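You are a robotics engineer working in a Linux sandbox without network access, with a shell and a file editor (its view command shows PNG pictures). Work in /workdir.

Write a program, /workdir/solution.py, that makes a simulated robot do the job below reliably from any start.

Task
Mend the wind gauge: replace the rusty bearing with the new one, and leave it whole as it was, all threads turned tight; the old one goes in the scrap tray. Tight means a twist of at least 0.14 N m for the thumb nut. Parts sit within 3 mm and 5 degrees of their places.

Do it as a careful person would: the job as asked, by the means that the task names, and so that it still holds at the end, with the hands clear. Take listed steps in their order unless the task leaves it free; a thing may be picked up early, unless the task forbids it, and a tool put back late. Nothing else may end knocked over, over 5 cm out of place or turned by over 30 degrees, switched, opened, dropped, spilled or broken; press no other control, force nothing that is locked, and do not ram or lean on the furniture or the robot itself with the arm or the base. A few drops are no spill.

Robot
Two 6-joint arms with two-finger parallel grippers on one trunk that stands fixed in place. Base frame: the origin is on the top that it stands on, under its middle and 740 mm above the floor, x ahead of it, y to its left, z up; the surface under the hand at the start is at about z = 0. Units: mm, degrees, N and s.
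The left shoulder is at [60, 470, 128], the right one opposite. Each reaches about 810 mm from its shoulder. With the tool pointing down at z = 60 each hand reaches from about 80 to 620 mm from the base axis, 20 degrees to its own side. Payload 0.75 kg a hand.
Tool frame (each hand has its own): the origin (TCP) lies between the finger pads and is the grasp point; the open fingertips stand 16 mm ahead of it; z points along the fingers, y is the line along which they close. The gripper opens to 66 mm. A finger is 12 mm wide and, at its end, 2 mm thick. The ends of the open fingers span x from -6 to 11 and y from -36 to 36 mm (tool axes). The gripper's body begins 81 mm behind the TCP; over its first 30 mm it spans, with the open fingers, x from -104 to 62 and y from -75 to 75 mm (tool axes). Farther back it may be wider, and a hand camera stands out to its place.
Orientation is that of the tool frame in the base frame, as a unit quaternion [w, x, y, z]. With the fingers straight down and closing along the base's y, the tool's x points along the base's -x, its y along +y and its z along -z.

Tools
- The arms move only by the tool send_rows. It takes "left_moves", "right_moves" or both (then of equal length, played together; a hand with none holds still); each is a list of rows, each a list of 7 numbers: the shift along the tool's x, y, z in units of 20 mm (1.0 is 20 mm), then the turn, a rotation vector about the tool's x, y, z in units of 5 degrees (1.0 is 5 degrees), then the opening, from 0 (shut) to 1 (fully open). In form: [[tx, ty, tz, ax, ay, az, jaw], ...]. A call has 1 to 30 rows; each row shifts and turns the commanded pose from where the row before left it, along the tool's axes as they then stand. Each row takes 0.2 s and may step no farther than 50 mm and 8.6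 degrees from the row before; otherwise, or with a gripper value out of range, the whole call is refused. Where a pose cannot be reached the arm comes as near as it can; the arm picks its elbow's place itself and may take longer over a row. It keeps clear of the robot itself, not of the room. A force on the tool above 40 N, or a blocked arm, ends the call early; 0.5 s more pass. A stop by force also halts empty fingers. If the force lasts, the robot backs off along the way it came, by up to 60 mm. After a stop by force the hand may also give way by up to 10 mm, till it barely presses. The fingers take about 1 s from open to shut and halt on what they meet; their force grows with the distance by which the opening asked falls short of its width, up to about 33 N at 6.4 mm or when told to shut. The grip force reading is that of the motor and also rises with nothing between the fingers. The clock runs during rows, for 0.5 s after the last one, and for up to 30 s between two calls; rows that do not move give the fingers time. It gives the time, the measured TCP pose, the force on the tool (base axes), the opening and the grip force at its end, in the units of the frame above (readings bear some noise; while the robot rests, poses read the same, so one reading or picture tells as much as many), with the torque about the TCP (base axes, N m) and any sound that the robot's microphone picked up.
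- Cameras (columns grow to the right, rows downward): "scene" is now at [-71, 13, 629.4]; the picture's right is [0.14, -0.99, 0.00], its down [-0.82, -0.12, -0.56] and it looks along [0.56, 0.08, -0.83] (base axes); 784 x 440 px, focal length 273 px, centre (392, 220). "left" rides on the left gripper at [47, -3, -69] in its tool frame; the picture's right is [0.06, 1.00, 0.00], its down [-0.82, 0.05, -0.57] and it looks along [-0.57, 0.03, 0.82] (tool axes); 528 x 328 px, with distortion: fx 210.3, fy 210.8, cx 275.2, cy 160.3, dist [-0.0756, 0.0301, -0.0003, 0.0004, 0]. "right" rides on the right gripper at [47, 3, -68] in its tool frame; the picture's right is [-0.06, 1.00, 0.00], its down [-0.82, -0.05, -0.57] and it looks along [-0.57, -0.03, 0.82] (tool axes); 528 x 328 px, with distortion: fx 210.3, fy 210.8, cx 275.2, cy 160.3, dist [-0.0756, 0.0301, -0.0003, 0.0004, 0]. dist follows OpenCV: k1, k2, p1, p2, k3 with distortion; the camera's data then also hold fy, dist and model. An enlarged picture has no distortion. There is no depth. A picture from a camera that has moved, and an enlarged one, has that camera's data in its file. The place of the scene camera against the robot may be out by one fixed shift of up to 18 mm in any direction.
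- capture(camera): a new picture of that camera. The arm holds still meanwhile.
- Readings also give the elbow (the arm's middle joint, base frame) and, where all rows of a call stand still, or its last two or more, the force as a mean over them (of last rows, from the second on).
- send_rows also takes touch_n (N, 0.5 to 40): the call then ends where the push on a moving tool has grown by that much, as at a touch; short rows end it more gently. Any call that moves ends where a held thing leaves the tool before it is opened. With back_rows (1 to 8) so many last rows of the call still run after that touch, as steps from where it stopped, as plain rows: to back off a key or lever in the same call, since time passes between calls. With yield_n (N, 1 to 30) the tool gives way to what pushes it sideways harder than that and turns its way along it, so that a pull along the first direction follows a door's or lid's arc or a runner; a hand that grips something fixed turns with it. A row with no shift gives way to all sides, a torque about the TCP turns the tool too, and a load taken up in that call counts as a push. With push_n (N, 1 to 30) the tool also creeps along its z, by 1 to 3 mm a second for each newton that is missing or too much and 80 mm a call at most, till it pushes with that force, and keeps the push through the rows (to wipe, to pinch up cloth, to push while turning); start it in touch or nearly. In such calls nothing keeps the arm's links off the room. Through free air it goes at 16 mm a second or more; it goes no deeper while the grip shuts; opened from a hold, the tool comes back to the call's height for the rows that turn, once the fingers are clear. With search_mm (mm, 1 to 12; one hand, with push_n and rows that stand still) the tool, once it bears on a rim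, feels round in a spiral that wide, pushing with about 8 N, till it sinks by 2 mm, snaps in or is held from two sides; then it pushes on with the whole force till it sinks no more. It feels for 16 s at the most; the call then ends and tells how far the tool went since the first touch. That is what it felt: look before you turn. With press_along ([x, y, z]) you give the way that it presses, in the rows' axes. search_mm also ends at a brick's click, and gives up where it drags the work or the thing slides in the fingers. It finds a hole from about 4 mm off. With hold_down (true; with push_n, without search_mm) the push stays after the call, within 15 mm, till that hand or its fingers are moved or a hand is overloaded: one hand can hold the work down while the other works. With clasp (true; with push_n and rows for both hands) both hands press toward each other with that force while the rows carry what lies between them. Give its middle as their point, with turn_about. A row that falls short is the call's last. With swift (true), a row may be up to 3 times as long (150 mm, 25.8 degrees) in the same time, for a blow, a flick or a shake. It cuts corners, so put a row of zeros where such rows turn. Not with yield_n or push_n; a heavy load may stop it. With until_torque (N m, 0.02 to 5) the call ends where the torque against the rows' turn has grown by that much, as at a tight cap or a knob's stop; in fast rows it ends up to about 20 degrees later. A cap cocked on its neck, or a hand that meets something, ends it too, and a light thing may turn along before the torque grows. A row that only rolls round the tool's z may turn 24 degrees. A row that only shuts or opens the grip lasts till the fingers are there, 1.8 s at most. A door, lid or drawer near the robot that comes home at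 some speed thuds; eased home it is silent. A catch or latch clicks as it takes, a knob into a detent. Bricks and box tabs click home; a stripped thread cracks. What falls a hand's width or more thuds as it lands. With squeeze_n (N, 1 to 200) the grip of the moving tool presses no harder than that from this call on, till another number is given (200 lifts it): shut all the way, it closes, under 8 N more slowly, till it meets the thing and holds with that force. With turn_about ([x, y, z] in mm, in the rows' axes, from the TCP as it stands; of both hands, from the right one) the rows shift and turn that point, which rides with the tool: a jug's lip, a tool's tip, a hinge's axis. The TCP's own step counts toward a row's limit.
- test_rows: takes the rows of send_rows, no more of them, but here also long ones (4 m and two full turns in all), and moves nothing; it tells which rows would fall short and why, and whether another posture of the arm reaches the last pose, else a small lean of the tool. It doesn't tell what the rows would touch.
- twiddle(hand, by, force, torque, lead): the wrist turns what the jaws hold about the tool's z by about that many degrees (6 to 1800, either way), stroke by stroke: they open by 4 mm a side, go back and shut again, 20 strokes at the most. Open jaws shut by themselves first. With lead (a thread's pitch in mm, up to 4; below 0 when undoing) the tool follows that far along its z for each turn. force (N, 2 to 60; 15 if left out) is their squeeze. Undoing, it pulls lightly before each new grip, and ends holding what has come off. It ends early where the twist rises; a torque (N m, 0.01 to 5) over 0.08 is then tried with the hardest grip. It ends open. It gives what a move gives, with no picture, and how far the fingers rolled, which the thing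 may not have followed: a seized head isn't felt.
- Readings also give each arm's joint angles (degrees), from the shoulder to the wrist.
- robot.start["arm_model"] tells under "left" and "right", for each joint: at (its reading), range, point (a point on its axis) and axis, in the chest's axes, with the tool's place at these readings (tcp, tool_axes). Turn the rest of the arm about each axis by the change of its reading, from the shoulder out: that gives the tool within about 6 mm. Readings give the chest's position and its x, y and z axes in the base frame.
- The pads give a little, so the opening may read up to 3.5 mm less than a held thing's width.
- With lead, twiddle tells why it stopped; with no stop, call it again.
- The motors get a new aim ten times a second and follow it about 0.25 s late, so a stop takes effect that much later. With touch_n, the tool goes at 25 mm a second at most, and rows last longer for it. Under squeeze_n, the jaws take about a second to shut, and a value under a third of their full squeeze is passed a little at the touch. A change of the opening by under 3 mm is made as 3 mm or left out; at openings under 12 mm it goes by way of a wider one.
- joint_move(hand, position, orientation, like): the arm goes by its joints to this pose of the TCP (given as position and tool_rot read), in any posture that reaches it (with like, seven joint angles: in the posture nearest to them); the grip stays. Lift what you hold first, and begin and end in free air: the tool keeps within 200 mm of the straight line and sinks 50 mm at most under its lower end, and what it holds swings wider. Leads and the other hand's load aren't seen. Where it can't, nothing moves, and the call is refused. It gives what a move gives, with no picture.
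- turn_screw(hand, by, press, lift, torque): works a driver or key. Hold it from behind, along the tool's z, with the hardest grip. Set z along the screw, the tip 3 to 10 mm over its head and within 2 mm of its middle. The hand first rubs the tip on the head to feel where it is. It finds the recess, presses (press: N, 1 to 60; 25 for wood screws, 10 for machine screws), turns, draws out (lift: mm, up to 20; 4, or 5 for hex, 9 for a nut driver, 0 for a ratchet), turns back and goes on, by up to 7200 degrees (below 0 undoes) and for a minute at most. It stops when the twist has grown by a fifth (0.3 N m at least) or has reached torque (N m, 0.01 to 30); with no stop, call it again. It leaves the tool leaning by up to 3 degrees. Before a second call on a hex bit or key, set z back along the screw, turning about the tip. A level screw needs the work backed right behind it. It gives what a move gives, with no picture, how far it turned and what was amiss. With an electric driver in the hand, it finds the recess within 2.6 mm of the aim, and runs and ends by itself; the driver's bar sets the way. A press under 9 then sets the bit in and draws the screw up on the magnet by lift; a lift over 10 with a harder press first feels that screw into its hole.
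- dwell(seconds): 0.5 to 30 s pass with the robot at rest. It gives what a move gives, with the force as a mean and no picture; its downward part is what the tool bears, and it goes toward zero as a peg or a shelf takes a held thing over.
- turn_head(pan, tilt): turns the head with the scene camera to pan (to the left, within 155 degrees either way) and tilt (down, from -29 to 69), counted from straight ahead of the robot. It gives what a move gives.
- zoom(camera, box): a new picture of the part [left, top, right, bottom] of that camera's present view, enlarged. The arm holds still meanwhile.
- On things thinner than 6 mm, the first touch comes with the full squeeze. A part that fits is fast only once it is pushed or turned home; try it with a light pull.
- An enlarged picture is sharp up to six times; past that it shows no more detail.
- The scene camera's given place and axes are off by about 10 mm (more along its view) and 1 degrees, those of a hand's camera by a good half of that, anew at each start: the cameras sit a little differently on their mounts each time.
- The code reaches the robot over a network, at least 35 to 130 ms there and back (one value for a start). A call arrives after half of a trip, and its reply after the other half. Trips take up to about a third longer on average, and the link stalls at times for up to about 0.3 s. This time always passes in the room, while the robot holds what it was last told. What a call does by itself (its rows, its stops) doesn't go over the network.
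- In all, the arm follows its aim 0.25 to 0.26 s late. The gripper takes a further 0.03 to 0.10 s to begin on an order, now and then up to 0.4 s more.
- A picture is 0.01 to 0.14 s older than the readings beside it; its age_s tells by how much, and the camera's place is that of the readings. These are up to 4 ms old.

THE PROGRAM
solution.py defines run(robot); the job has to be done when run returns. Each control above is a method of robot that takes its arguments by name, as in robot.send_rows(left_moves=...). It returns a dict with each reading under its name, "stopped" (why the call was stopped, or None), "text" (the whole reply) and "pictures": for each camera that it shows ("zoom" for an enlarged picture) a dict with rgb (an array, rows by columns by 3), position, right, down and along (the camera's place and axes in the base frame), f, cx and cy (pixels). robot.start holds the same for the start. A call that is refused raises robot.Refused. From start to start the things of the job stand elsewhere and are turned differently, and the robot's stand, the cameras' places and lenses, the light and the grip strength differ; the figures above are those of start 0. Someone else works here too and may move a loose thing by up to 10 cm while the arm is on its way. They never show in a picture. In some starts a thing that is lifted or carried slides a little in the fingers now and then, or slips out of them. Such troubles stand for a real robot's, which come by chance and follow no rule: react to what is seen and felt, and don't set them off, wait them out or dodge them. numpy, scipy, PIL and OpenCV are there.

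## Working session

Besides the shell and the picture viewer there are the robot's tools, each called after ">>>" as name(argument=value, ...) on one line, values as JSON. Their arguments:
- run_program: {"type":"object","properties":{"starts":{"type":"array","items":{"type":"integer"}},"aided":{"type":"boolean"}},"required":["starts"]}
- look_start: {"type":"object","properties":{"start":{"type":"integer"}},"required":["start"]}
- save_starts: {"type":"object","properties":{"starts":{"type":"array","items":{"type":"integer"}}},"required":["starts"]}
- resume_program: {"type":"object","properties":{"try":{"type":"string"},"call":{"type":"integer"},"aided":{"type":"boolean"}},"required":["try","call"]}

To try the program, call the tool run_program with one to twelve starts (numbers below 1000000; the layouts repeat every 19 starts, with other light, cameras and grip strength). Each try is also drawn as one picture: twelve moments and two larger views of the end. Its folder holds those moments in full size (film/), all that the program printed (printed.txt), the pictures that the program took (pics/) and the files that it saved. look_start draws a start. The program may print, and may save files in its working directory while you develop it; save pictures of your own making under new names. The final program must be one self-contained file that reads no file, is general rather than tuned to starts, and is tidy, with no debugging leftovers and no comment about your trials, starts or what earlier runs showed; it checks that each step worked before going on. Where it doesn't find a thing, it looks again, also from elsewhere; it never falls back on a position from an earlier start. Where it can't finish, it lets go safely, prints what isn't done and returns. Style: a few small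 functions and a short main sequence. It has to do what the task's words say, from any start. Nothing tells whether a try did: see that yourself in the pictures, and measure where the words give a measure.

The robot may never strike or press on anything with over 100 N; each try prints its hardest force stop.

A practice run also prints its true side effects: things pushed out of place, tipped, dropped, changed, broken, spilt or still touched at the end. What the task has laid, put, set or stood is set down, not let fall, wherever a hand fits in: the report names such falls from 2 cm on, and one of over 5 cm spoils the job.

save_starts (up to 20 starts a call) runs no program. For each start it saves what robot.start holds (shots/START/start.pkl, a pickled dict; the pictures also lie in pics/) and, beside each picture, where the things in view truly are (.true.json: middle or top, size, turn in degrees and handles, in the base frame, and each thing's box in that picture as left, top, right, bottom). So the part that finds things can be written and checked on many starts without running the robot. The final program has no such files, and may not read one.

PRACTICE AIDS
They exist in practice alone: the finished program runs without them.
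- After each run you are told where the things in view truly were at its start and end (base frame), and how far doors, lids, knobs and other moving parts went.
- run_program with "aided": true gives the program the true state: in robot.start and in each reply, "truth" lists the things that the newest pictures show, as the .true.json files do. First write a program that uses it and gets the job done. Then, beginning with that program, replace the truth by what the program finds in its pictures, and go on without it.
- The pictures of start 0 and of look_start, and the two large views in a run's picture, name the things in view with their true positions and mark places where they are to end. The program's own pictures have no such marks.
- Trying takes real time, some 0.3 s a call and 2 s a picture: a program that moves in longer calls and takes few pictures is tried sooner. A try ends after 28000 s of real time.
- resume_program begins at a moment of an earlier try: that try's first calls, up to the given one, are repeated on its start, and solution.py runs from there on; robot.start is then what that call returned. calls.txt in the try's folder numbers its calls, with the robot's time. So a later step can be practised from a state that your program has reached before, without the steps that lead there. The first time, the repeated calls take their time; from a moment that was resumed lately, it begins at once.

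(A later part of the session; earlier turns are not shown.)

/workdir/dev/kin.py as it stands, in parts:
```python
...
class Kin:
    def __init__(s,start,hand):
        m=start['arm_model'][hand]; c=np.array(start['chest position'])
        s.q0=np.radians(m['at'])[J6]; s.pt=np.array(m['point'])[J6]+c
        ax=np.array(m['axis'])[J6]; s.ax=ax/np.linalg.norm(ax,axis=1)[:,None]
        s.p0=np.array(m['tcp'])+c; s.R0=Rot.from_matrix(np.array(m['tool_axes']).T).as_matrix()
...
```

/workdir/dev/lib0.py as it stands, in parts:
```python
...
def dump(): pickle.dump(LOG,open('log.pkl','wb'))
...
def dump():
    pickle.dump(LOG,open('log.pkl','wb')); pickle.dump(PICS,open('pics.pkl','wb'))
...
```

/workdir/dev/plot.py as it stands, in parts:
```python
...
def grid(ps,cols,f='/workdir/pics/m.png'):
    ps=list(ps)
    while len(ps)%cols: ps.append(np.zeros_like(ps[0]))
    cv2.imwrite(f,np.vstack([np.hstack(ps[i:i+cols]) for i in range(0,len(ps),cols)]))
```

View /workdir/pics/m.png

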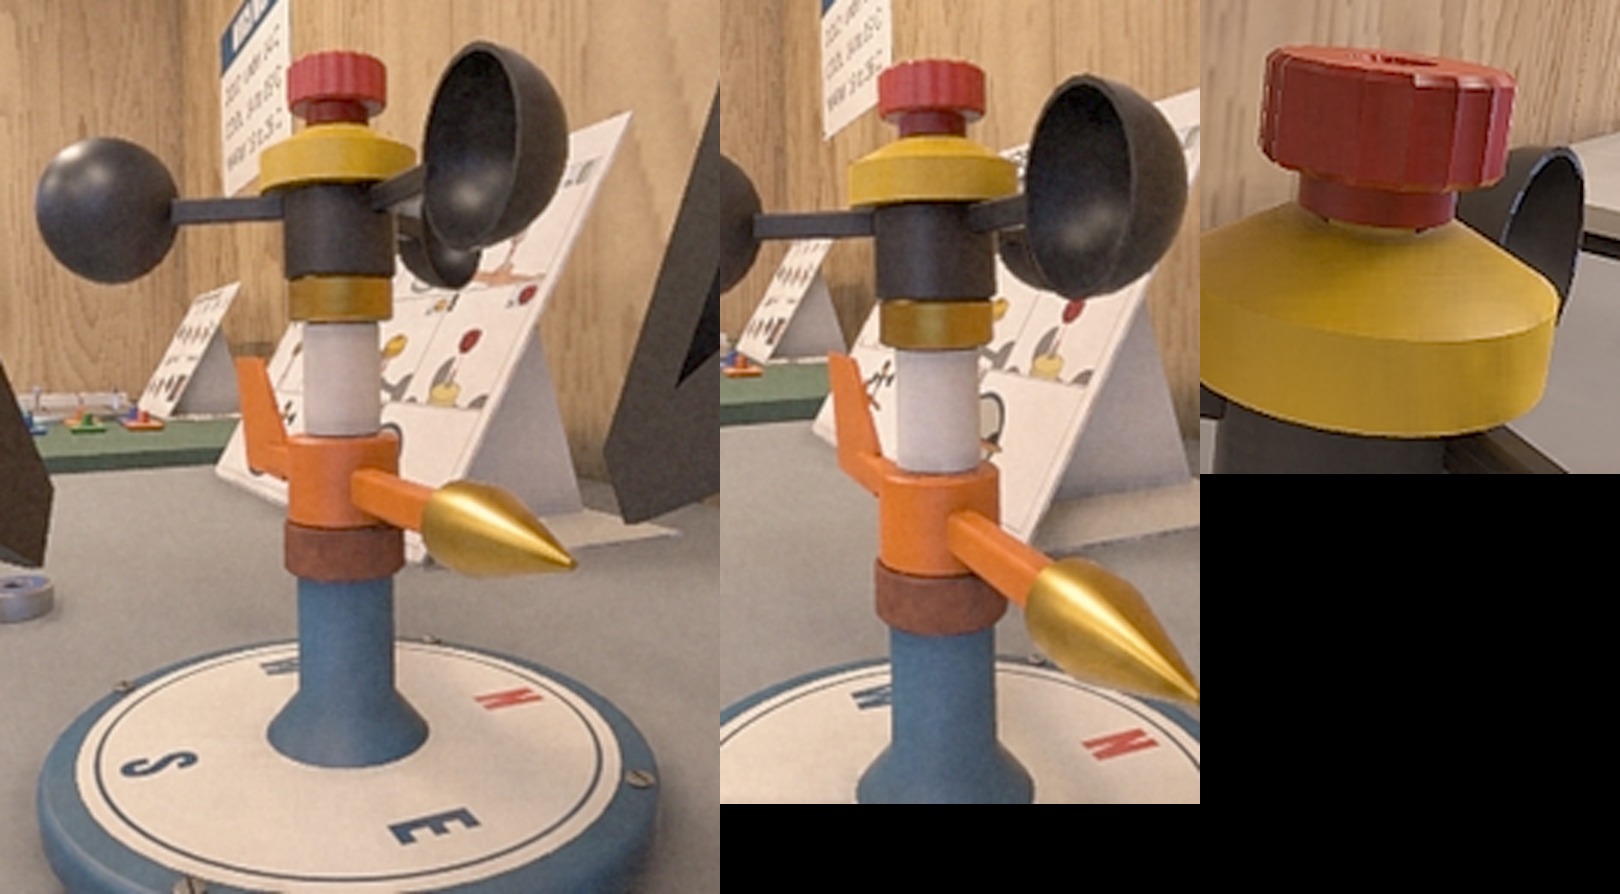

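```bash
cd /workdir; cat > dev/vis0.py <<'EOF'
import numpy as np, cv2
from scipy.spatial.transform import Rotation as Rot
def pose(p=(0,0,0),R=np.eye(3)):
    T=np.eye(4); T[:3,:3]=R; T[:3,3]=p; return T
def turn(axes,deg): return Rot.from_euler(axes,deg,degrees=True).as_matrix()
def apply(T,P): return np.asarray(P)@T[:3,:3].T+T[:3,3]
inv=np.linalg.inv
def nudge(T,x,about):
    R=Rot.from_rotvec(x[3:]).as_matrix()
    return pose(about+x[:3]-R@about,R)@T
class Solid:
    def __init__(s,colour,profile,frame=np.eye(4),seen=True):
        s.colour=colour; s.profile=np.array(profile,float); s.frame=frame; s.seen=seen
        s.low=s.profile[:,1].min()-1
        px=(s.profile-[0,s.low])*5
        g=np.zeros((int(px[:,1].max())+6,int(px[:,0].max())+6),np.uint8)
        cv2.fillPoly(g,[np.round(px).astype(np.int32)],1)
        s.grid=cv2.erode(g,np.ones((3,3),np.uint8))>0
    def contains(s,P):
        r=np.rint(np.hypot(P[...,0],P[...,1])*5).astype(int); z=np.rint((P[...,2]-s.low)*5).astype(int)
        return s.grid[np.clip(z,0,len(s.grid)-1),np.minimum(r,s.grid.shape[1]-1)]
    def outline(s,eye,step):
        P=[];D=[];ID=[]
        n=len(s.profile)
        for i,(r,z) in enumerate(s.profile):
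            if r>0:
                t=np.linspace(0,2*np.pi,int(np.clip(2*np.pi*r/step,12,120)),endpoint=False)
                P.append(np.c_[r*np.cos(t),r*np.sin(t),np.full(len(t),z)]); D.append(np.c_[-np.sin(t),np.cos(t),0*t]); ID.append(np.tile([i,i,0],(len(t),1)))
            r1,z1=s.profile[(i+1)%n]
            if z1-z<1.5 or r+r1==0: continue
            c=(r+(r1-r)/(z1-z)*(eye[2]-z))/max(np.hypot(eye[0],eye[1]),1e-6)
            if abs(c)>=1: continue
            m=max(2,int(np.hypot(r1-r,z1-z)/step*1.5)); k=(np.arange(m)+.5)/m
            for t in np.arctan2(eye[1],eye[0])+np.arccos(c)*np.array([1,-1]):
                a=np.array([r*np.cos(t),r*np.sin(t),z]); b=np.array([r1*np.cos(t),r1*np.sin(t),z1])
                P.append(a+k[:,None]*(b-a)); D.append(np.tile((b-a)/np.linalg.norm(b-a),(m,1))); ID.append(np.c_[np.full(m,i),np.full(m,(i+1)%n),k])
        return np.vstack(P),np.vstack(D),np.vstack(ID)
class View:
    def __init__(s,pic):
        rgb=pic['rgb']; s.f=pic['f']; s.c=np.array([pic['cx'],pic['cy']])
        if pic.get('dist') is not None:
            K=np.array([[pic['f'],0,pic['cx']-.5],[0,pic['fy'],pic['cy']-.5],[0,0,1]]); K2=K.copy(); K2[1,1]=pic['f']
            rgb=cv2.undistort(rgb,K,np.array(pic['dist']),None,K2)
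        s.c=s.c-0.5
        s.rgb=rgb; s.T=pose(pic['position'],Rot.from_matrix(np.array([pic['right'],pic['down'],pic['along']]).T).as_matrix())
        s.img=cv2.GaussianBlur(rgb.astype(np.float32),(0,0),0.7); s.size=np.array(rgb.shape[1::-1])
    def project(s,P): return s.c+s.f*P[...,:2]/P[...,2:]
    def at(s,uv,img=None):
        uv=uv.astype(np.float32); sh=uv.shape[:-1]; uv=uv.reshape(sh[0],-1,2)
        o=cv2.remap(s.img if img is None else img,uv,None,cv2.INTER_LINEAR,borderMode=cv2.BORDER_REPLICATE); return o.reshape(*sh,-1)
STEPS=np.cumsum(np.minimum(0.5*1.13**np.arange(60),4))
def in_fingers(P,gap):
    x,y,z=P[...,0],np.abs(P[...,1])-gap/2,17-P[...,2]
    return (z>0)&(y>-0.5)&(y<3+0.5*z)&(x>-7-0.1*z)&(x<7+0.3*z)
def visible(view,P,blockers,tool=None,gap=66):
    uv=view.project(P); ok=(P[:,2]>5)&(uv>4).all(1)&(uv<view.size-5).all(1)
    Q=P[ok]; ray=Q[:,None]*(1-STEPS[None,:,None]/np.linalg.norm(Q,axis=1)[:,None,None]).clip(0.2)
    hid=np.zeros(len(Q),bool)
    for s,T in blockers: hid|=s.contains(apply(inv(T@s.frame),ray)).any(1)
    if tool is not None:
        ray=np.concatenate([ray,Q[:,None]/np.linalg.norm(Q,axis=1)[:,None,None]*np.arange(20,110,3)[None,:,None]],1)
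        near=np.linalg.norm(ray,axis=2)<np.linalg.norm(Q,axis=1)[:,None]
        hid|=(in_fingers(apply(inv(tool),ray),gap)&near).any(1)
    ok[ok]=~hid; return ok
def edges(view,solids,T,others=(),tool=None,gap=66,px=5):
    P=[];D=[];ID=[]
    for k,s in enumerate(solids):
        if not s.seen: continue
        F=T@s.frame; p,d,i=s.outline(inv(F)[:3,3],px*np.linalg.norm(apply(F,[0,0,s.profile[:,1].mean()]))/view.f)
        P.append(apply(F,p)); D.append(d@F[:3,:3].T); ID.append(np.c_[np.full(len(p),k),i])
    P,D,ID=np.vstack(P),np.vstack(D),np.vstack(ID)
    ok=visible(view,P,[(s,T) for s in solids]+list(others),tool,gap)
    return P[ok],D[ok],ID[ok]
def normals(view,P,D):
    t=view.project(P+0.01*D)-view.project(P); t/=np.linalg.norm(t,axis=1,keepdims=True)+1e-12
    return t[:,::-1]*[1,-1],t
def match(view,P,D,sigma):
    n,t=normals(view,P,D); uv=view.project(P); h=0.5 if sigma<3 else 1.0
    s=np.arange(-np.ceil(2.5*sigma+2),np.ceil(2.5*sigma+2)+.01,h)
    c=sum(view.at(uv[:,None]+s[None,:,None]*n[:,None]+k*t[:,None]) for k in (-2,-1,0,1,2))/5
    k=int(round(0.5/h+.01)) or 1
    g=np.linalg.norm(c[:,2*k:]-c[:,:-2*k],axis=2)/(2*k*h); s=s[k:-k]
    peak=(g[:,1:-1]>=g[:,:-2])&(g[:,1:-1]>g[:,2:])
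    w=peak*g[:,1:-1]**2/(g[:,1:-1]**2+5**2)
    i=np.argmax(w*np.exp(-.5*(s[1:-1]/sigma)**2),1); r=np.arange(len(P))
    a,b,c=g[r,i],g[r,i+1],g[r,i+2]
    return s[i+1]+h*np.clip(.5*(a-c)/np.minimum(a-2*b+c,-1e-6),-.5,.5),w[r,i],n
def slopes(view,P,n):
    return view.f*np.c_[n,-(n*P[:,:2]).sum(1)/P[:,2]]/P[:,2:]
def refine(view,solids,T,sigmas=(8,6,4,3,2,1.5,1,1),prior=(20,0.1),**k):
    x=np.zeros(6); T0=T; about=None
    for sg in sigmas:
        P,D,ID=edges(view,solids,T,**k)
        if about is None: about=P.mean(0)
        d,w,n=match(view,P,D,sg); G=slopes(view,P,n); J=np.c_[G,np.cross(P-about,G)]
        L=np.diag(np.repeat(1/np.array(prior)**2,3)); dx=np.zeros(6)
        for _ in range(6):
            W=w/(1+((d-J@dx)/(0.5*sg))**2)**2/(0.5*sg)**2*0.1
            dx=np.linalg.solve(J.T@(J*W[:,None])+L,J.T@(W*d)-L@x)
        x+=dx; T=nudge(T0,x,about)
    e=d-J@dx
    return T,dict(P=P,D=D,ID=ID,e=e,w=w,G=G,J=J,score=(w*(np.abs(e)<1)).mean())
def draw(view,P,sc=1,col=(0,255,0),im=None):
    im=cv2.resize(view.rgb[:,:,::-1].copy(),None,fx=sc,fy=sc,interpolation=cv2.INTER_CUBIC) if im is None else im
    for u in view.project(P): cv2.circle(im,tuple(int(v) for v in np.rint(((u+.5)*sc-.5)*8)),int(5*sc**.5),col,-1,cv2.LINE_AA,3)
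    return im
def ring(col,r,z0,z1,bore=6,**k): return Solid(col,[(bore,z0),(r,z0),(r,z1),(bore,z1)],**k)
def cup(az,R=64,z=161.5,r=19.5):
    t=np.radians([0,15,30,45,60,75,90])
    return Solid('k',np.c_[np.r_[0,r*np.cos(t)],np.r_[0,r*np.sin(t)]],pose(R=turn('z',az))@pose((R,0,z),turn('x',90)),seen=False)
def model(prof):
    return [Solid('c',p) for p in prof]+[cup(a) for a in (-90,30,150)]+[Solid('o',[(0,-118),(5,-118),(5,75),(9,75),(9,85),(0,106)],pose((0,0,86),turn('x',90)),seen=False)]
PROF=[[(0,0),(75,0),(75,8),(72,12),(66,12),(22,12),(14,24),(14,60),(0,60)],
 [(0,60),(17.5,60),(17.5,74),(0,74)],[(0,74),(16,74),(16,98),(0,98)],[(0,98),(11,98),(11,130),(0,130)],[(0,130),(15,130),(15,142),(0,142)],
 [(0,142),(16,142),(16,166),(0,166)],[(0,166),(22,166),(22,175.5),(9,182),(0,182)],[(0,184),(9,184),(9,189),(13.7,189),(13.7,201),(4.5,201),(4.5,190),(0,190)]]
EOF
cat > dev/a4.py <<'EOF'
import sys; sys.path.insert(0,'dev')
from vis0 import *; from plot import *
import pickle
np.set_printoptions(precision=2,suppress=True,linewidth=160)
PI=pickle.load(open('runs/004_start4/pics.pkl','rb')); G=pose((276,110,0)); M=model(PROF)
ims=[];res=[]
for k,e in enumerate(PI):
    if e['tag']=='jaw': continue
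    v=View(e['pic']); T=inv(v.T)@G; tool=inv(v.T)@pose(e['p'],e['R'])
    hsv=cv2.cvtColor(v.rgb,cv2.COLOR_RGB2HSV); m=((hsv[...,0]>19)&(hsv[...,0]<28)&(hsv[...,1]>180)&(hsv[...,2]>110)).astype(np.uint8)
    n,lab,st,ce=cv2.connectedComponentsWithStats(m); i=1+np.argmax(st[1:,4])
    a=apply(T,[0,0,173]); b=np.r_[(ce[i]-v.c)/v.f,1]; w=np.cross(a/np.linalg.norm(a),b/np.linalg.norm(b))
    best=None
    for f in (0,0.5,1):
        T1=nudge(T,np.r_[0,0,0,w*f],np.zeros(3)); T1[:3,3]+=b*a[2]-apply(T1,[0,0,173])
        T2,I=refine(v,M,T1,tool=tool,gap=e['open'])
        if best is None or I['score']>best[1]['score']: best=T2,I
    T2,I=best; res.append((k,T2))
    C=G@inv(T2); E=C@inv(v.T)
    print(k,e['hand'],round(I['score'],2),len(I['P']),apply(E,e['p'])-e['p'],np.degrees(Rot.from_matrix(E[:3,:3]).as_rotvec()))
    ims.append(draw(v,I['P'])[:,130:400])
pickle.dump(res,open('dev/res4.pkl','wb'))
grid(ims[::2],6)
EOF
time python3 dev/a4.py
```

```text
0 right 0.5 164 [ 2.72 -3.69 -6.64] [-1.17  1.68 -1.78]
1 right 0.44 156 [  4.17  -9.83 -14.69] [ 3.1   0.61 -0.01]
2 right 0.4 251 [ 1.15 -8.8  -7.68] [-1.    0.88 -3.64]
3 right 0.38 234 [ 4.9  -6.57 -9.56] [-0.17  1.45 -4.17]
4 right 0.29 136 [-41.73  -0.46  83.41] [10.45 -5.08  6.45]
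5 right 0.36 134 [-43.73  -8.45  76.92] [13.31 -5.66  6.28]Traceback (most recent call last):
  File "/workdir/dev/a4.py", line 11, in <module>
    n,lab,st,ce=cv2.connectedComponentsWithStats(m); i=1+np.argmax(st[1:,4])
                                                         ~~~~~~~~~^^^^^^^^^^
    return _wrapfunc(a, 'argmax', axis=axis, out=out, **kwds)
    return bound(*args, **kwds)
ValueError: attempt to get argmax of an empty sequence

real	0m1.972s
user	0m1.983s
sys	0m0.097s
```

View /workdir/pics/m.png

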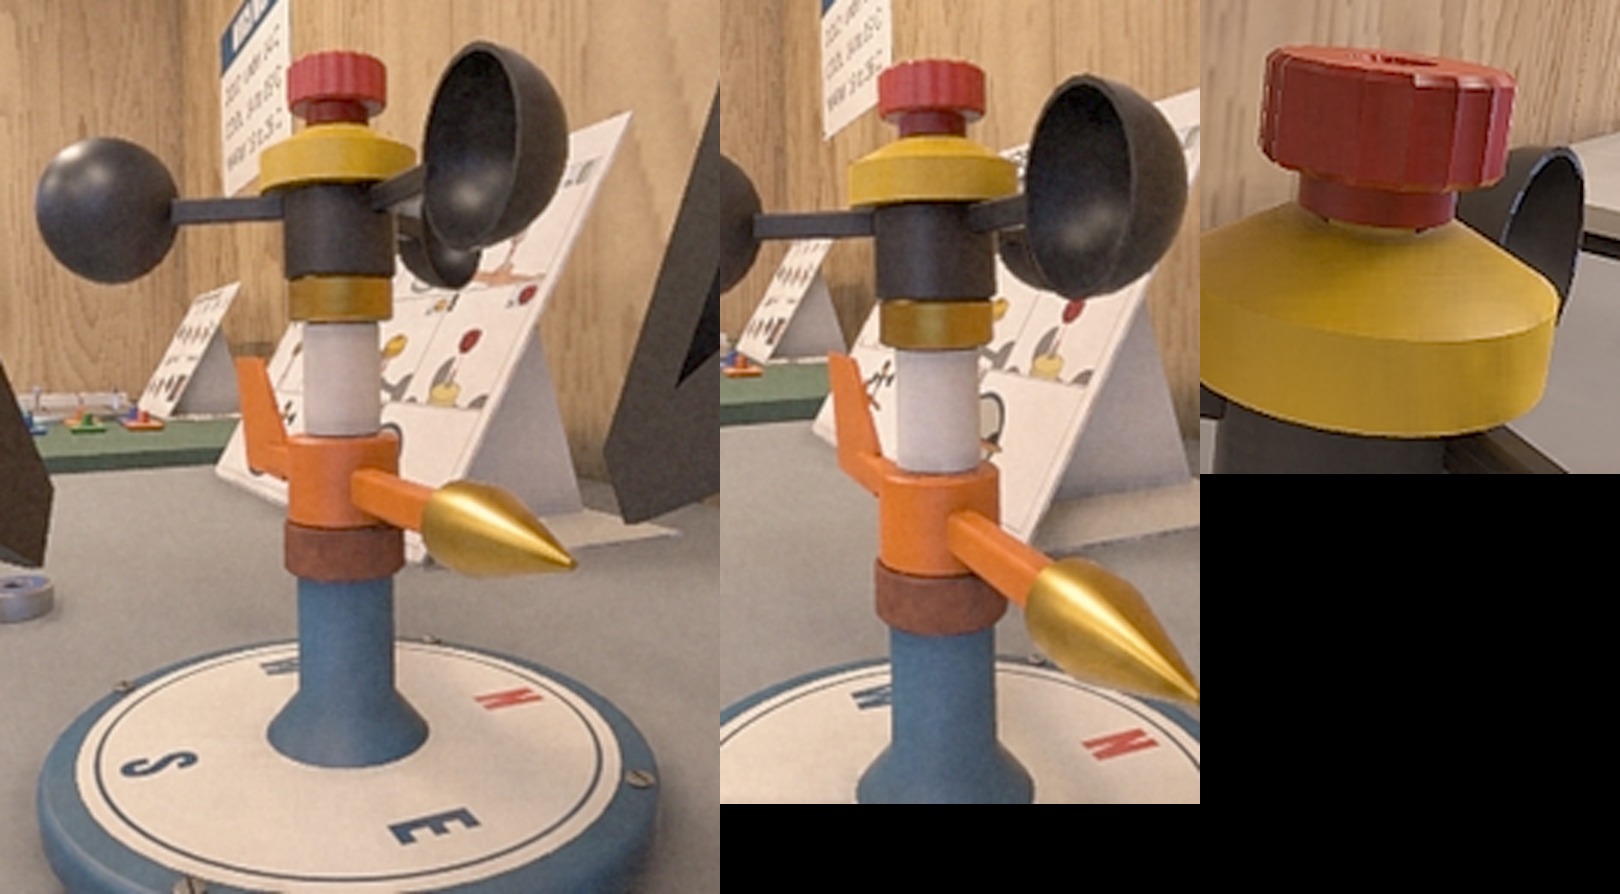

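```bash
cd /workdir; cat >> dev/vis0.py <<'EOF'
def tint(rgb):
    l=np.log(np.asarray(rgb,np.float32)+10)
    return np.stack([l[...,0]-l[...,1],l[...,2]-l[...,1],l.mean(-1)],-1)
COLOURS={'blue':((-.3,.15,4.3),(.2,.15,.5)),'dial':((.15,-.13,5.2),(.1,.1,.3)),'rust':((.55,-.2,4.1),(.15,.12,.4)),'orange':((.85,-.85,4.4),(.2,.35,.5)),
 'white':((.12,-.05,5.1),(.08,.08,.3)),'brass':((.4,-1.,4.2),(.15,.4,.5)),'black':((.05,0,3.6),(.15,.2,.5)),'yellow':((.3,-1.15,4.5),(.12,.35,.5)),'red':((1.15,0,4.2),(.25,.2,.5))}
def likeness(view,name):
    m,s=COLOURS[name]; d=(((tint(view.img)-np.float32(m))/np.float32(s))**2).sum(-1)
    return 1/(1+(d/4)**2)
def faces(view,solids,T,others=(),tool=None,gap=66,n=150):
    rng=np.random.default_rng(0); P=[];C=[]
    for s in solids:
        if not s.seen: continue
        a,b=s.profile,np.roll(s.profile,-1,0); w=np.linalg.norm(b-a,axis=1)*(a[:,0]+b[:,0])
        i=rng.choice(len(a),n,p=w/w.sum()); rz=a[i]+(b-a)[i]*rng.uniform(.1,.9,(n,1)); t=rng.uniform(0,2*np.pi,n)
        P.append(apply(T@s.frame,np.c_[rz[:,0]*np.cos(t),rz[:,0]*np.sin(t),rz[:,1]])); C+=[s.colour]*n
    P=np.vstack(P); ok=visible(view,P,[(s,T) for s in solids]+list(others),tool,gap)
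    return P[ok],np.array(C)[ok]
def edge_map(view):
    gx,gy=[cv2.Sobel(view.img,-1,*o)/8 for o in ((1,0),(0,1))]
    z=np.dstack([(gx*gx-gy*gy).sum(2),2*(gx*gy).sum(2)])
    return z/(np.linalg.norm(z,axis=2,keepdims=True)+25)
def search(view,solids,T,spread,about,rounds=8,**k):
    rng=np.random.default_rng(0)
    P,D,_=edges(view,solids,T,px=7,**k); F,C=faces(view,solids,T,**k)
    n,_=normals(view,P,D); ori=np.c_[n[:,0]**2-n[:,1]**2,2*n[:,0]*n[:,1]]
    E=edge_map(view); L={c:likeness(view,c) for c in set(C)}
    s0=np.repeat(spread,3); mean=np.zeros(6); cov=np.diag(s0**2); A=np.vstack([P,F])-about
    for r in range(rounds):
        X=rng.multivariate_normal(mean,cov,800)
        uv=view.project(A@Rot.from_rotvec(X[:,3:]).as_matrix().transpose(0,2,1)+about+X[:,None,:3])
        b=np.clip(0.25*np.median(uv.std(0)),1,6)
        sc=(view.at(uv[:,:len(P)],cv2.GaussianBlur(E,(0,0),b))*ori).sum(2).mean(1)*b**.5
        for c in L: sc+=view.at(uv[:,len(P):][:,C==c],cv2.GaussianBlur(L[c],(0,0),b))[...,0].sum(1)/len(F)
        sc-=0.005*((X/s0)**2).sum(1)
        el=X[np.argsort(-sc)[:50]]; mean=el.mean(0); cov=0.85*np.cov(el.T)+0.15*cov
    return nudge(T,mean,about)
def model(prof):
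    cs=['blue','rust','orange','white','brass','black','yellow','red']
    return [Solid(c,p) for c,p in zip(cs,prof)]+[cup(a) for a in (-90,30,150)]+[Solid('o',[(0,-118),(5,-118),(5,75),(9,75),(9,85),(0,106)],pose((0,0,86),turn('x',90)),seen=False),Solid('dial',[(22,11),(66,11),(66,12.05),(22,12.05)])]
PROF[0]=[(0,0),(75,0),(75,8),(72,12),(66,12),(66,10.5),(22,10.5),(22,12),(14,24),(14,60),(0,60)]
EOF
cat > dev/a4.py <<'EOF'
import sys; sys.path.insert(0,'dev')
from vis0 import *; from plot import *
import pickle
np.set_printoptions(precision=2,suppress=True,linewidth=160)
PI=pickle.load(open('runs/004_start4/pics.pkl','rb')); G=pose((276,110,0)); M=model(PROF)
ims=[];res=[]
for k,e in enumerate(PI):
    if e['tag']=='jaw': continue
    v=View(e['pic']); T=inv(v.T)@G; tool=inv(v.T)@pose(e['p'],e['R'])
    T=search(v,M,T,(10,0.06),tool[:3,3],tool=tool)
    T=search(v,M,T,(3,0.02),tool[:3,3],tool=tool)
    T2,I=refine(v,M,T,sigmas=(3,2,1.5,1,1),tool=tool,gap=e['open'])
    res.append((k,T2))
    C=G@inv(T2); E=C@inv(v.T)
    print(k,e['hand'],round(I['score'],2),len(I['P']),apply(E,e['p'])-e['p'],np.degrees(Rot.from_matrix(E[:3,:3]).as_rotvec()))
    ims.append(draw(v,I['P'])[:,130:400])
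pickle.dump(res,open('dev/res4.pkl','wb'))
grid(ims[::2],6)
EOF
time python3 dev/a4.py
```

```text
0 right 0.78 167 [-2.84 -8.89 -5.98] [-1.99 -1.07 -0.38]
1 right 0.78 165 [-2.17 -3.09 -5.26] [-3.07 -0.58 -0.91]
2 right 0.79 265 [-3.8  -6.8  -6.02] [-2.36 -0.99  0.  ]
3 right 0.79 233 [-1.59 -6.53 -4.95] [-2.78 -0.7   0.7 ]
4 right 0.63 451 [-5.69 -4.39 -6.61] [-2.46 -0.7   1.02]
5 right 0.7 450 [-4.78 -4.6  -5.91] [-2.74 -0.72  1.12]
6 right 0.59 529 [-1.87 -1.57  1.42] [-5.02 -0.2   0.69]
7 right 0.58 637 [-1.24 -2.38 -2.18] [-3.66 -0.43  0.96]
8 right 0.73 137 [ -0.32 -10.95  -4.33] [-0.84 -0.93 -2.15]
9 right 0.73 150 [  2.68 -11.09  -4.62] [-0.05 -1.33  0.88]
10 right 0.64 316 [ -2.18 -15.17  -0.89] [-0.8  -1.66 -2.  ]
11 right 0.66 348 [ -0.63 -10.96  -0.25] [-1.6  -1.71 -1.68]
12 right 0.7 460 [ 3.01 -2.   -0.7 ] [-3.52 -1.23 -0.67]
13 right 0.68 447 [-2.06 -1.8   6.07] [-5.    0.14 -0.39]
14 right 0.67 396 [-0.3  -2.25 -2.32] [-3.26 -1.19 -0.56]
15 right 0.65 356 [ 0.99 -1.36 -2.68] [-3.58 -0.41 -3.23]
21 left 0.79 163 [ 4.54  8.62 -9.65] [ 0.48  4.47 -0.5 ]
22 left 0.7 164 [  1.57  10.45 -12.16] [-2.15  2.32  1.06]
23 left 0.72 93 [-0.06  9.18 -8.64] [-1.04  2.9   0.86]
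24 left 0.64 382 [-1.73 12.03 -4.59] [-0.87  3.33 -0.06]
25 left 0.77 280 [ 0.09 12.28 -2.75] [-0.48  3.92  0.81]
26 left 0.71 188 [ -0.15   9.27 -17.68] [ 1.17  3.25 -1.19]
27 left 0.72 205 [-2.06 10.46 -5.22] [-0.61  3.78  2.8 ]
28 left 0.8 286 [-1.23  7.07 -4.59] [0.19 3.93 3.35]
29 left 0.77 246 [ 1.47 14.93 -8.75] [ 0.49  3.81 -1.38]
30 left 0.7 337 [ 0.36  8.81 -7.16] [0.61 4.2  0.38]
31 left 0.66 422 [-0.77  6.4  -5.86] [0.78 4.03 0.89]
32 left 0.63 468 [ 1.08 10.97 -6.98] [0.3  3.72 0.07]
33 left 0.62 481 [ 3.95  3.46 -7.67] [0.68 4.76 1.74]
34 left 0.86 140 [ 4.25  5.78 -2.4 ] [-1.76  3.71 -1.85]
35 left 0.86 165 [  5.34  13.65 -12.35] [0.8  3.71 0.01]
36 left 0.64 396 [-1.82 11.53 -5.59] [-0.76  3.27 -0.66]
37 left 0.53 778 [ -1.86  10.73 -16.66] [-0.44  3.    0.06]
real	0m21.892s
user	0m21.769s
sys	0m0.618s
```

View /workdir/pics/m.png

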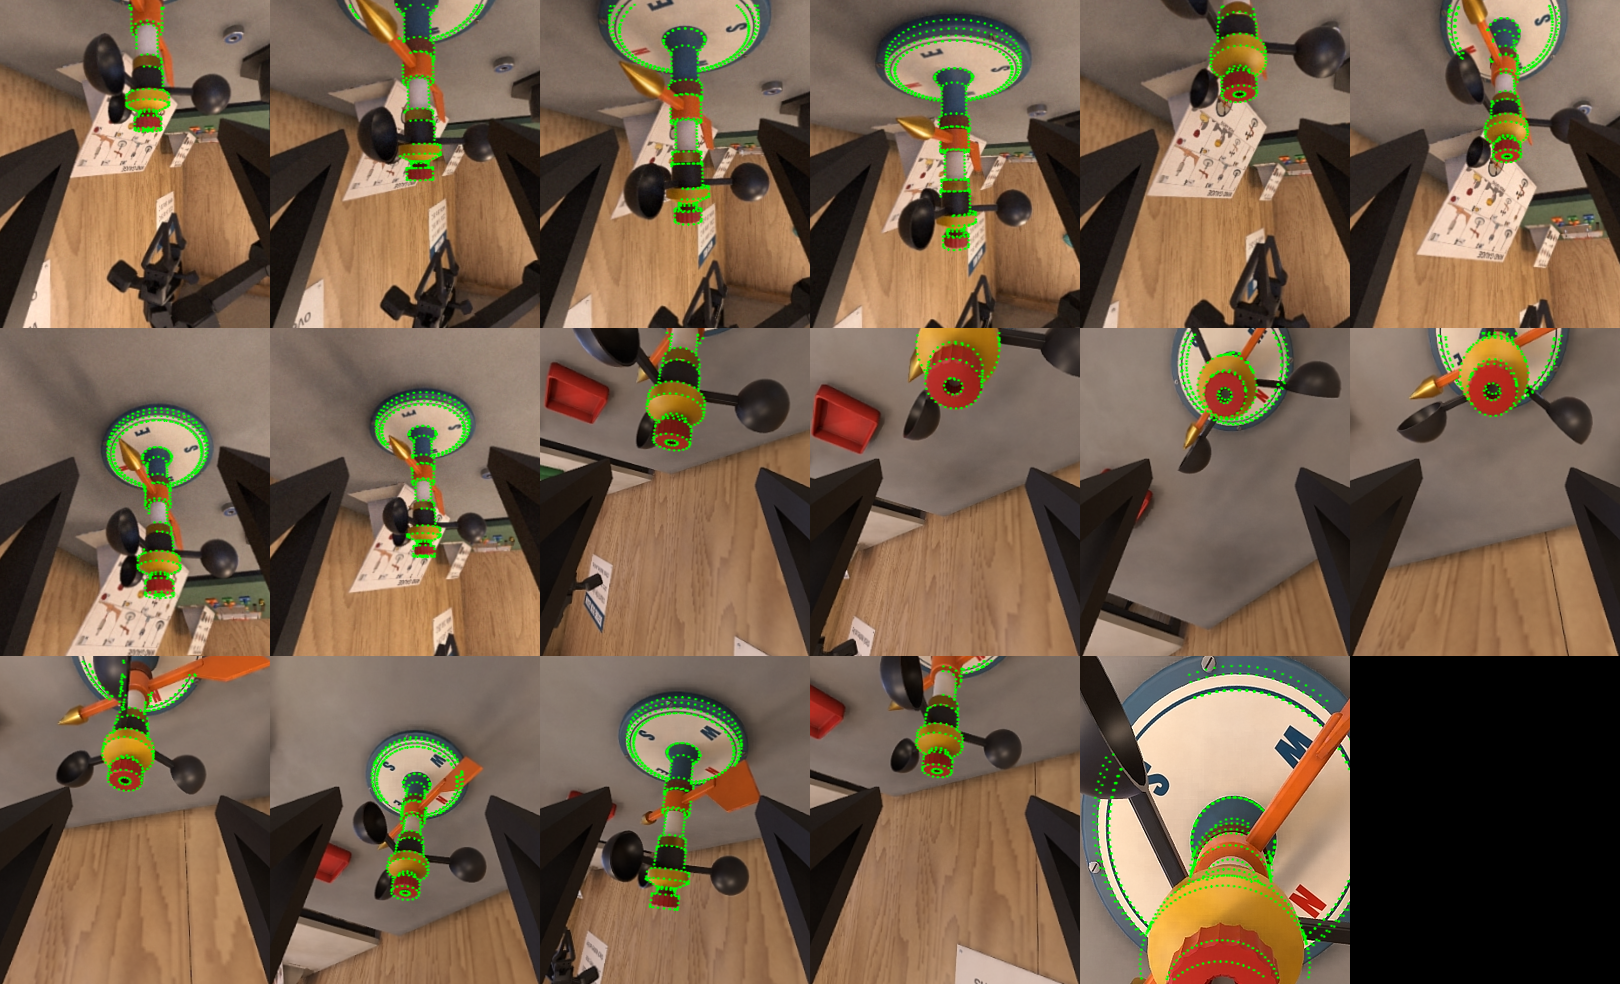

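```bash
cd /workdir; cat > dev/ba.py <<'EOF'
import sys; sys.path.insert(0,'dev')
from vis0 import *; from plot import *
import pickle,json
np.set_printoptions(precision=2,suppress=True,linewidth=160)
PI=pickle.load(open('runs/004_start4/pics.pkl','rb')); res=pickle.load(open('dev/res4.pkl','rb'))
PROF[0]=[(0,0),(80,0),(80,8),(77,11),(70.5,11),(22.5,11),(14,24),(14,60),(0,60)]
def mdl(prof): return model(prof)[:-1]
V=[]
for k,T in res:
    e=PI[k]; v=View(e['pic']); V.append([v,T,inv(v.T)@pose(e['p'],e['R'])])
def load(f):
    p=json.load(open(f+'.json')); p['rgb']=cv2.imread(f+'.png')[:,:,::-1].copy(); return p
v=View(load('runs/002_start0/pics/005_zoom')); T=inv(v.T)@pose((276,160,0)); T=search(v,mdl(PROF),T,(15,0.02),T[:3,3]); V.append([v,T,None])
prof=[np.array(p,float) for p in PROF]
free=[(0,1,0),(0,2,0),(0,2,1),(0,3,0),(0,3,1),(0,4,0),(0,4,1),(0,5,0),(0,5,1),(0,6,0),(0,6,1),(0,7,0),(6,2,1),(6,3,0),(7,1,0),(7,2,0),(7,3,0),(7,3,1),(7,4,0),(7,5,0),(7,4,1)]
for it in range(6):
    M=mdl(prof); H=np.eye(len(free))*0.3; g=np.zeros(len(free)); sc=[]
    for w in V:
        v,T,tool=w; T,I=refine(v,M,T,sigmas=(2,1.5,1) if it else (4,3,2,1.5),tool=tool,px=3); w[1]=T; sc.append(I['score'])
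        P,ID=I['P'],I['ID']; L=apply(inv(T),P); u=np.c_[L[:,:2]/np.hypot(L[:,0],L[:,1])[:,None],0*L[:,0]]@T[:3,:3].T
        dd=[(I['G']*u).sum(1),I['G']@T[:3,2]]
        B=np.array([dd[c]*(ID[:,0]==s)*((ID[:,1]==i)*(1-ID[:,3])+(ID[:,2]==i)*ID[:,3]) for s,i,c in free]).T
        e,wt,_=match(v,P,I['D'],1.5); W=wt/(1+(e/0.8)**2)**2; J=I['J']
        A=np.linalg.solve(J.T@(J*W[:,None])+np.diag([1e-4]*3+[10]*3),(J*W[:,None]).T); B2=B-J@(A@B); e2=e-J@(A@e)
        H+=B2.T@(B2*W[:,None]); g+=B2.T@(W*e2)
    d=np.linalg.solve(H,g)
    for (s,i,c),x in zip(free,d): prof[s][i,c]+=x*1.3
    print(np.mean(sc))
for s in (0,6,7): print(prof[s].round(1).tolist())
pickle.dump((prof,[(w[1]) for w in V]),open('dev/ba4.pkl','wb'))
def rect(v,T,o,a,b,ra,rb,s=4):
    A,B=np.meshgrid(np.arange(ra[0],ra[1],1/s),np.arange(rb[1],rb[0],-1/s))
    im=v.at(v.project(apply(T,np.array(o)+A[...,None]*a+B[...,None]*b))); im=(255*(im[...,::-1]/255)**.7).astype(np.uint8).copy()
    for x in range(int(np.ceil(ra[0]/10))*10,ra[1],10):
        for y in range(int(np.ceil(rb[0]/10))*10,rb[1],10): cv2.circle(im,((x-ra[0])*s,(rb[1]-y)*s),2 if x%50==0 and y%50==0 else 1,(0,255,0),-1)
    return im
v,T,_=V[-1]
a=rect(v,T,(0,0,0),np.array([0,-1,0]),np.array([0,0,1]),(-125,115),(65,130))
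b=rect(v,T,(0,0,161.5),np.array([0,-1,0]),np.array([1,0,0]),(-125,115),(-90,90))
cv2.imwrite('pics/m.png',np.vstack([a,b]))
for (k,_),w in zip(res,V):
    e=PI[k]; E=pose((276,110,0))@inv(w[1])@inv(w[0].T); print(k,apply(E,e['p'])-e['p'],np.degrees(Rot.from_matrix(E[:3,:3]).as_rotvec()))
EOF
time python3 dev/ba.py
```

```text
0.712893
0.7325596
0.74092174
0.7437906
0.75259095
0.7575737
[[0.0, 0.0], [80.7, 0.0], [78.4, 5.8], [75.9, 11.0], [69.4, 10.0], [23.7, 10.9], [14.0, 23.5], [14.0, 60.0], [0.0, 60.0]]
[[0.0, 166.0], [22.0, 166.0], [22.0, 176.2], [7.5, 182.0], [0.0, 182.0]]
[[0.0, 184.0], [9.2, 184.0], [8.4, 189.0], [13.8, 189.8], [13.8, 200.3], [4.3, 201.0], [4.5, 190.0], [0.0, 190.0]]
0 [-1.7  -5.4  -3.95] [-3.17 -0.69 -0.36]
1 [-2.83 -4.96 -2.61] [-3.6  -0.42 -0.9 ]
2 [-3.49 -6.68 -6.01] [-2.28 -0.84  0.  ]
3 [-1.45 -6.01 -4.76] [-2.91 -0.67  0.7 ]
4 [-6.21 -5.34 -5.99] [-2.47 -0.89  1.01]
5 [-5.39 -6.24 -6.35] [-2.33 -0.86  1.11]
6 [-3.71 -6.7  -5.41] [-2.68 -0.9   0.65]
7 [-2.79 -6.76 -5.54] [-2.7  -0.88  0.93]
8 [ 0.56 -6.17 -2.28] [-3.42 -0.52 -2.13]
9 [ 3.71 -6.87 -3.31] [-3.31 -0.58  0.92]
10 [ -0.06 -10.54   0.19] [-2.3  -1.04 -1.98]
11 [  0.49 -10.14   3.17] [-2.46 -1.   -1.66]
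12 [ 3.65 -1.32 -0.73] [-3.36 -0.78 -0.65]
13 [-2.48 -3.06  1.73] [-3.71 -0.3  -0.41]
14 [ 0.5  -1.05  0.03] [-3.63 -0.62 -0.53]
15 [-2.16 -9.92  2.28] [-2.38 -0.8  -3.26]
21 [  4.41   8.63 -10.01] [ 0.36  4.33 -0.51]
22 [  3.45   8.04 -10.96] [0.19 4.1  1.15]
23 [ 1.64  7.38 -9.07] [0.79 4.61 0.93]
24 [-2.01 11.68 -0.91] [ 0.02  3.33 -0.04]
25 [-1.19 11.65 -0.11] [-0.04  3.16  0.79]
26 [ 2.12  9.83 -4.06] [ 1.92  4.75 -1.16]
27 [-2.1  10.32 -5.35] [-0.47  3.74  2.8 ]
28 [-1.73  9.51 -3.21] [-0.72  3.77  3.32]
29 [  0.96  13.91 -10.34] [ 0.68  3.04 -1.37]
30 [-1.26 11.43 -8.06] [-0.34  3.61  0.35]
31 [-4.2  12.59 -4.15] [-0.39  3.43  0.85]
32 [ 0.07 13.26 -6.71] [-0.26  3.62  0.05]
33 [ 3.56  3.62 -7.81] [0.7  4.32 1.75]
34 [ 4.25  3.98 -1.98] [-1.18  3.68 -1.83]
35 [  5.03  13.56 -13.46] [0.59 3.25 0.02]
36 [-2.09 11.49 -1.2 ] [ 0.06  3.33 -0.64]
37 [ -0.48   7.81 -27.02] [0.22 3.3  0.08]
real	0m16.311s
user	0m16.249s
sys	0m0.279s
```

View /workdir/pics/m.png

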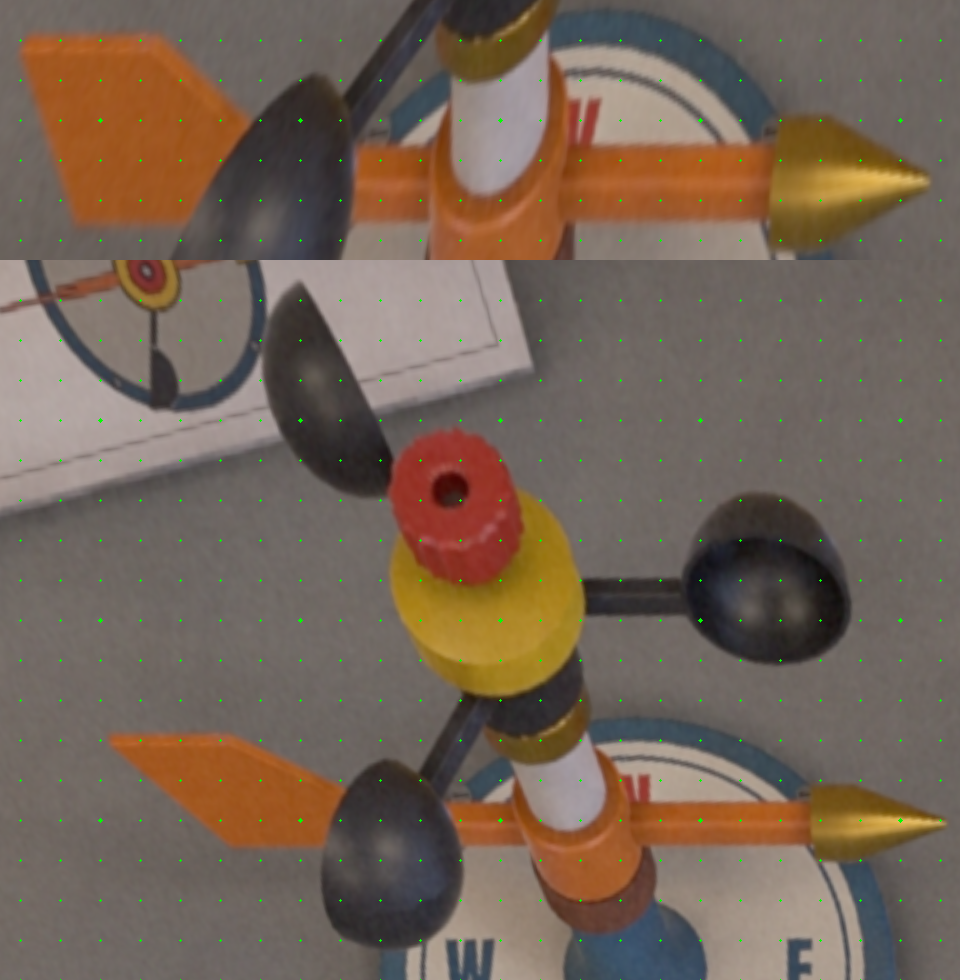

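```bash
cd /workdir; cat > dev/fing.py <<'EOF'
import sys; sys.path.insert(0,'dev')
from vis0 import *; from plot import *
from lib0 import qmat
import pickle
from scipy.optimize import least_squares
np.set_printoptions(precision=2,suppress=True,linewidth=160)
PI=pickle.load(open('runs/004_start4/pics.pkl','rb'))
V=[]
for e in PI:
    if e['tag']=='jaw' and e['open']>5: v=View(e['pic']); V.append((v,inv(v.T)@pose(e['p'],e['R']),e['open'],e['hand']))
def lines(s,gap):
    xa,xb,t,xc,yc,x2,y2=s
    pts=np.array([(xc,yc,-9),(xa,t,16),(xa,0,16),(xb,0,16),(x2,y2,-9)]); P=[];D=[]
    for sg in (1,-1):
        q=(pts+[0,gap/2,0])*[1,sg,1]
        for (a,b),m in zip(zip(q[:-1],q[1:]),(20,2,10,20)):
            k=(np.arange(m)+.5)/m; P.append(a+k[:,None]*(b-a)); D.append(np.tile((b-a)/np.linalg.norm(b-a),(m,1)))
    return np.vstack(P),np.vstack(D)
s=np.array([5,-5,2,12,10,-7,0.]); mounts={'left':np.zeros(6),'right':np.zeros(6)}
def tool(w,x): return w[1]@nudge(np.eye(4),x,np.zeros(3))
# coarse translation search
for h in mounts:
    best=-9
    ws=[w for w in V if w[3]==h]; Es=[cv2.GaussianBlur(edge_map(w[0]),(0,0),3) for w in ws]
    for x in np.random.default_rng(0).normal(0,4,(1500,3)):
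        sc=0
        for w,E in zip(ws,Es):
            T=tool(w,np.r_[x,0,0,0]); P,D=lines(s,w[2]); P=apply(T,P); n,_=normals(w[0],P,D@T[:3,:3].T)
            sc+=(w[0].at(w[0].project(P)[None],E)[0]*np.c_[n[:,0]**2-n[:,1]**2,2*n[:,0]*n[:,1]]).sum()
        if sc>best: best=sc; mounts[h][:3]=x
print(mounts)
for sg in (12,8,6,4,3,2,2,2):
    obs=[]
    for w in V:
        T=tool(w,mounts[w[3]]); P,D=lines(s,w[2]); P=apply(T,P); d,wt,n=match(w[0],P,D@T[:3,:3].T,sg); obs.append((w[0].project(P)+d[:,None]*n,n,wt))
    def f(x):
        r=[]
        for w,(u,n,wt) in zip(V,obs):
            T=tool(w,x[7:13] if w[3]=='left' else x[13:]); r.append(((w[0].project(apply(T,lines(x[:7],w[2])[0]))-u)*n).sum(1)*wt)
        return np.r_[np.concatenate(r),(x[0]+x[1])*10,x[7:10]/4,x[13:16]/4,x[10:13]*60,x[16:]*60,(x[6])*2]
    o=least_squares(f,np.r_[s,mounts['left'],mounts['right']],loss='cauchy',f_scale=sg/3); x=o.x; s=x[:7]; mounts={'left':x[7:13],'right':x[13:]}
print(s,x[7:10],np.degrees(x[10:13]),x[13:16],np.degrees(x[16:]),np.median(np.abs(o.fun)))
grid([draw(w[0],apply(tool(w,mounts[w[3]]),lines(s,w[2])[0]),im=(255*(w[0].rgb[...,::-1]/255.)**.6).astype(np.uint8).copy()) for w in (V[0],V[2],V[3],V[4],V[6],V[7])],3)
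EOF
time python3 dev/fing.py
```

```text
{'left': array([-3.14,  0.48, -1.14,  0.  ,  0.  ,  0.  ]), 'right': array([1.24, 0.42, 2.89, 0.  , 0.  , 0.  ])}
[  5.1   -5.1    1.55   9.97  12.64 -13.36   2.24] [-1.94  0.33 -2.74] [-0.47  0.21 -0.31] [1.32 0.16 3.15] [-0.24 -0.11 -1.27] 0.3514667420141825
real	0m3.940s
user	0m5.197s
sys	0m0.172s
```

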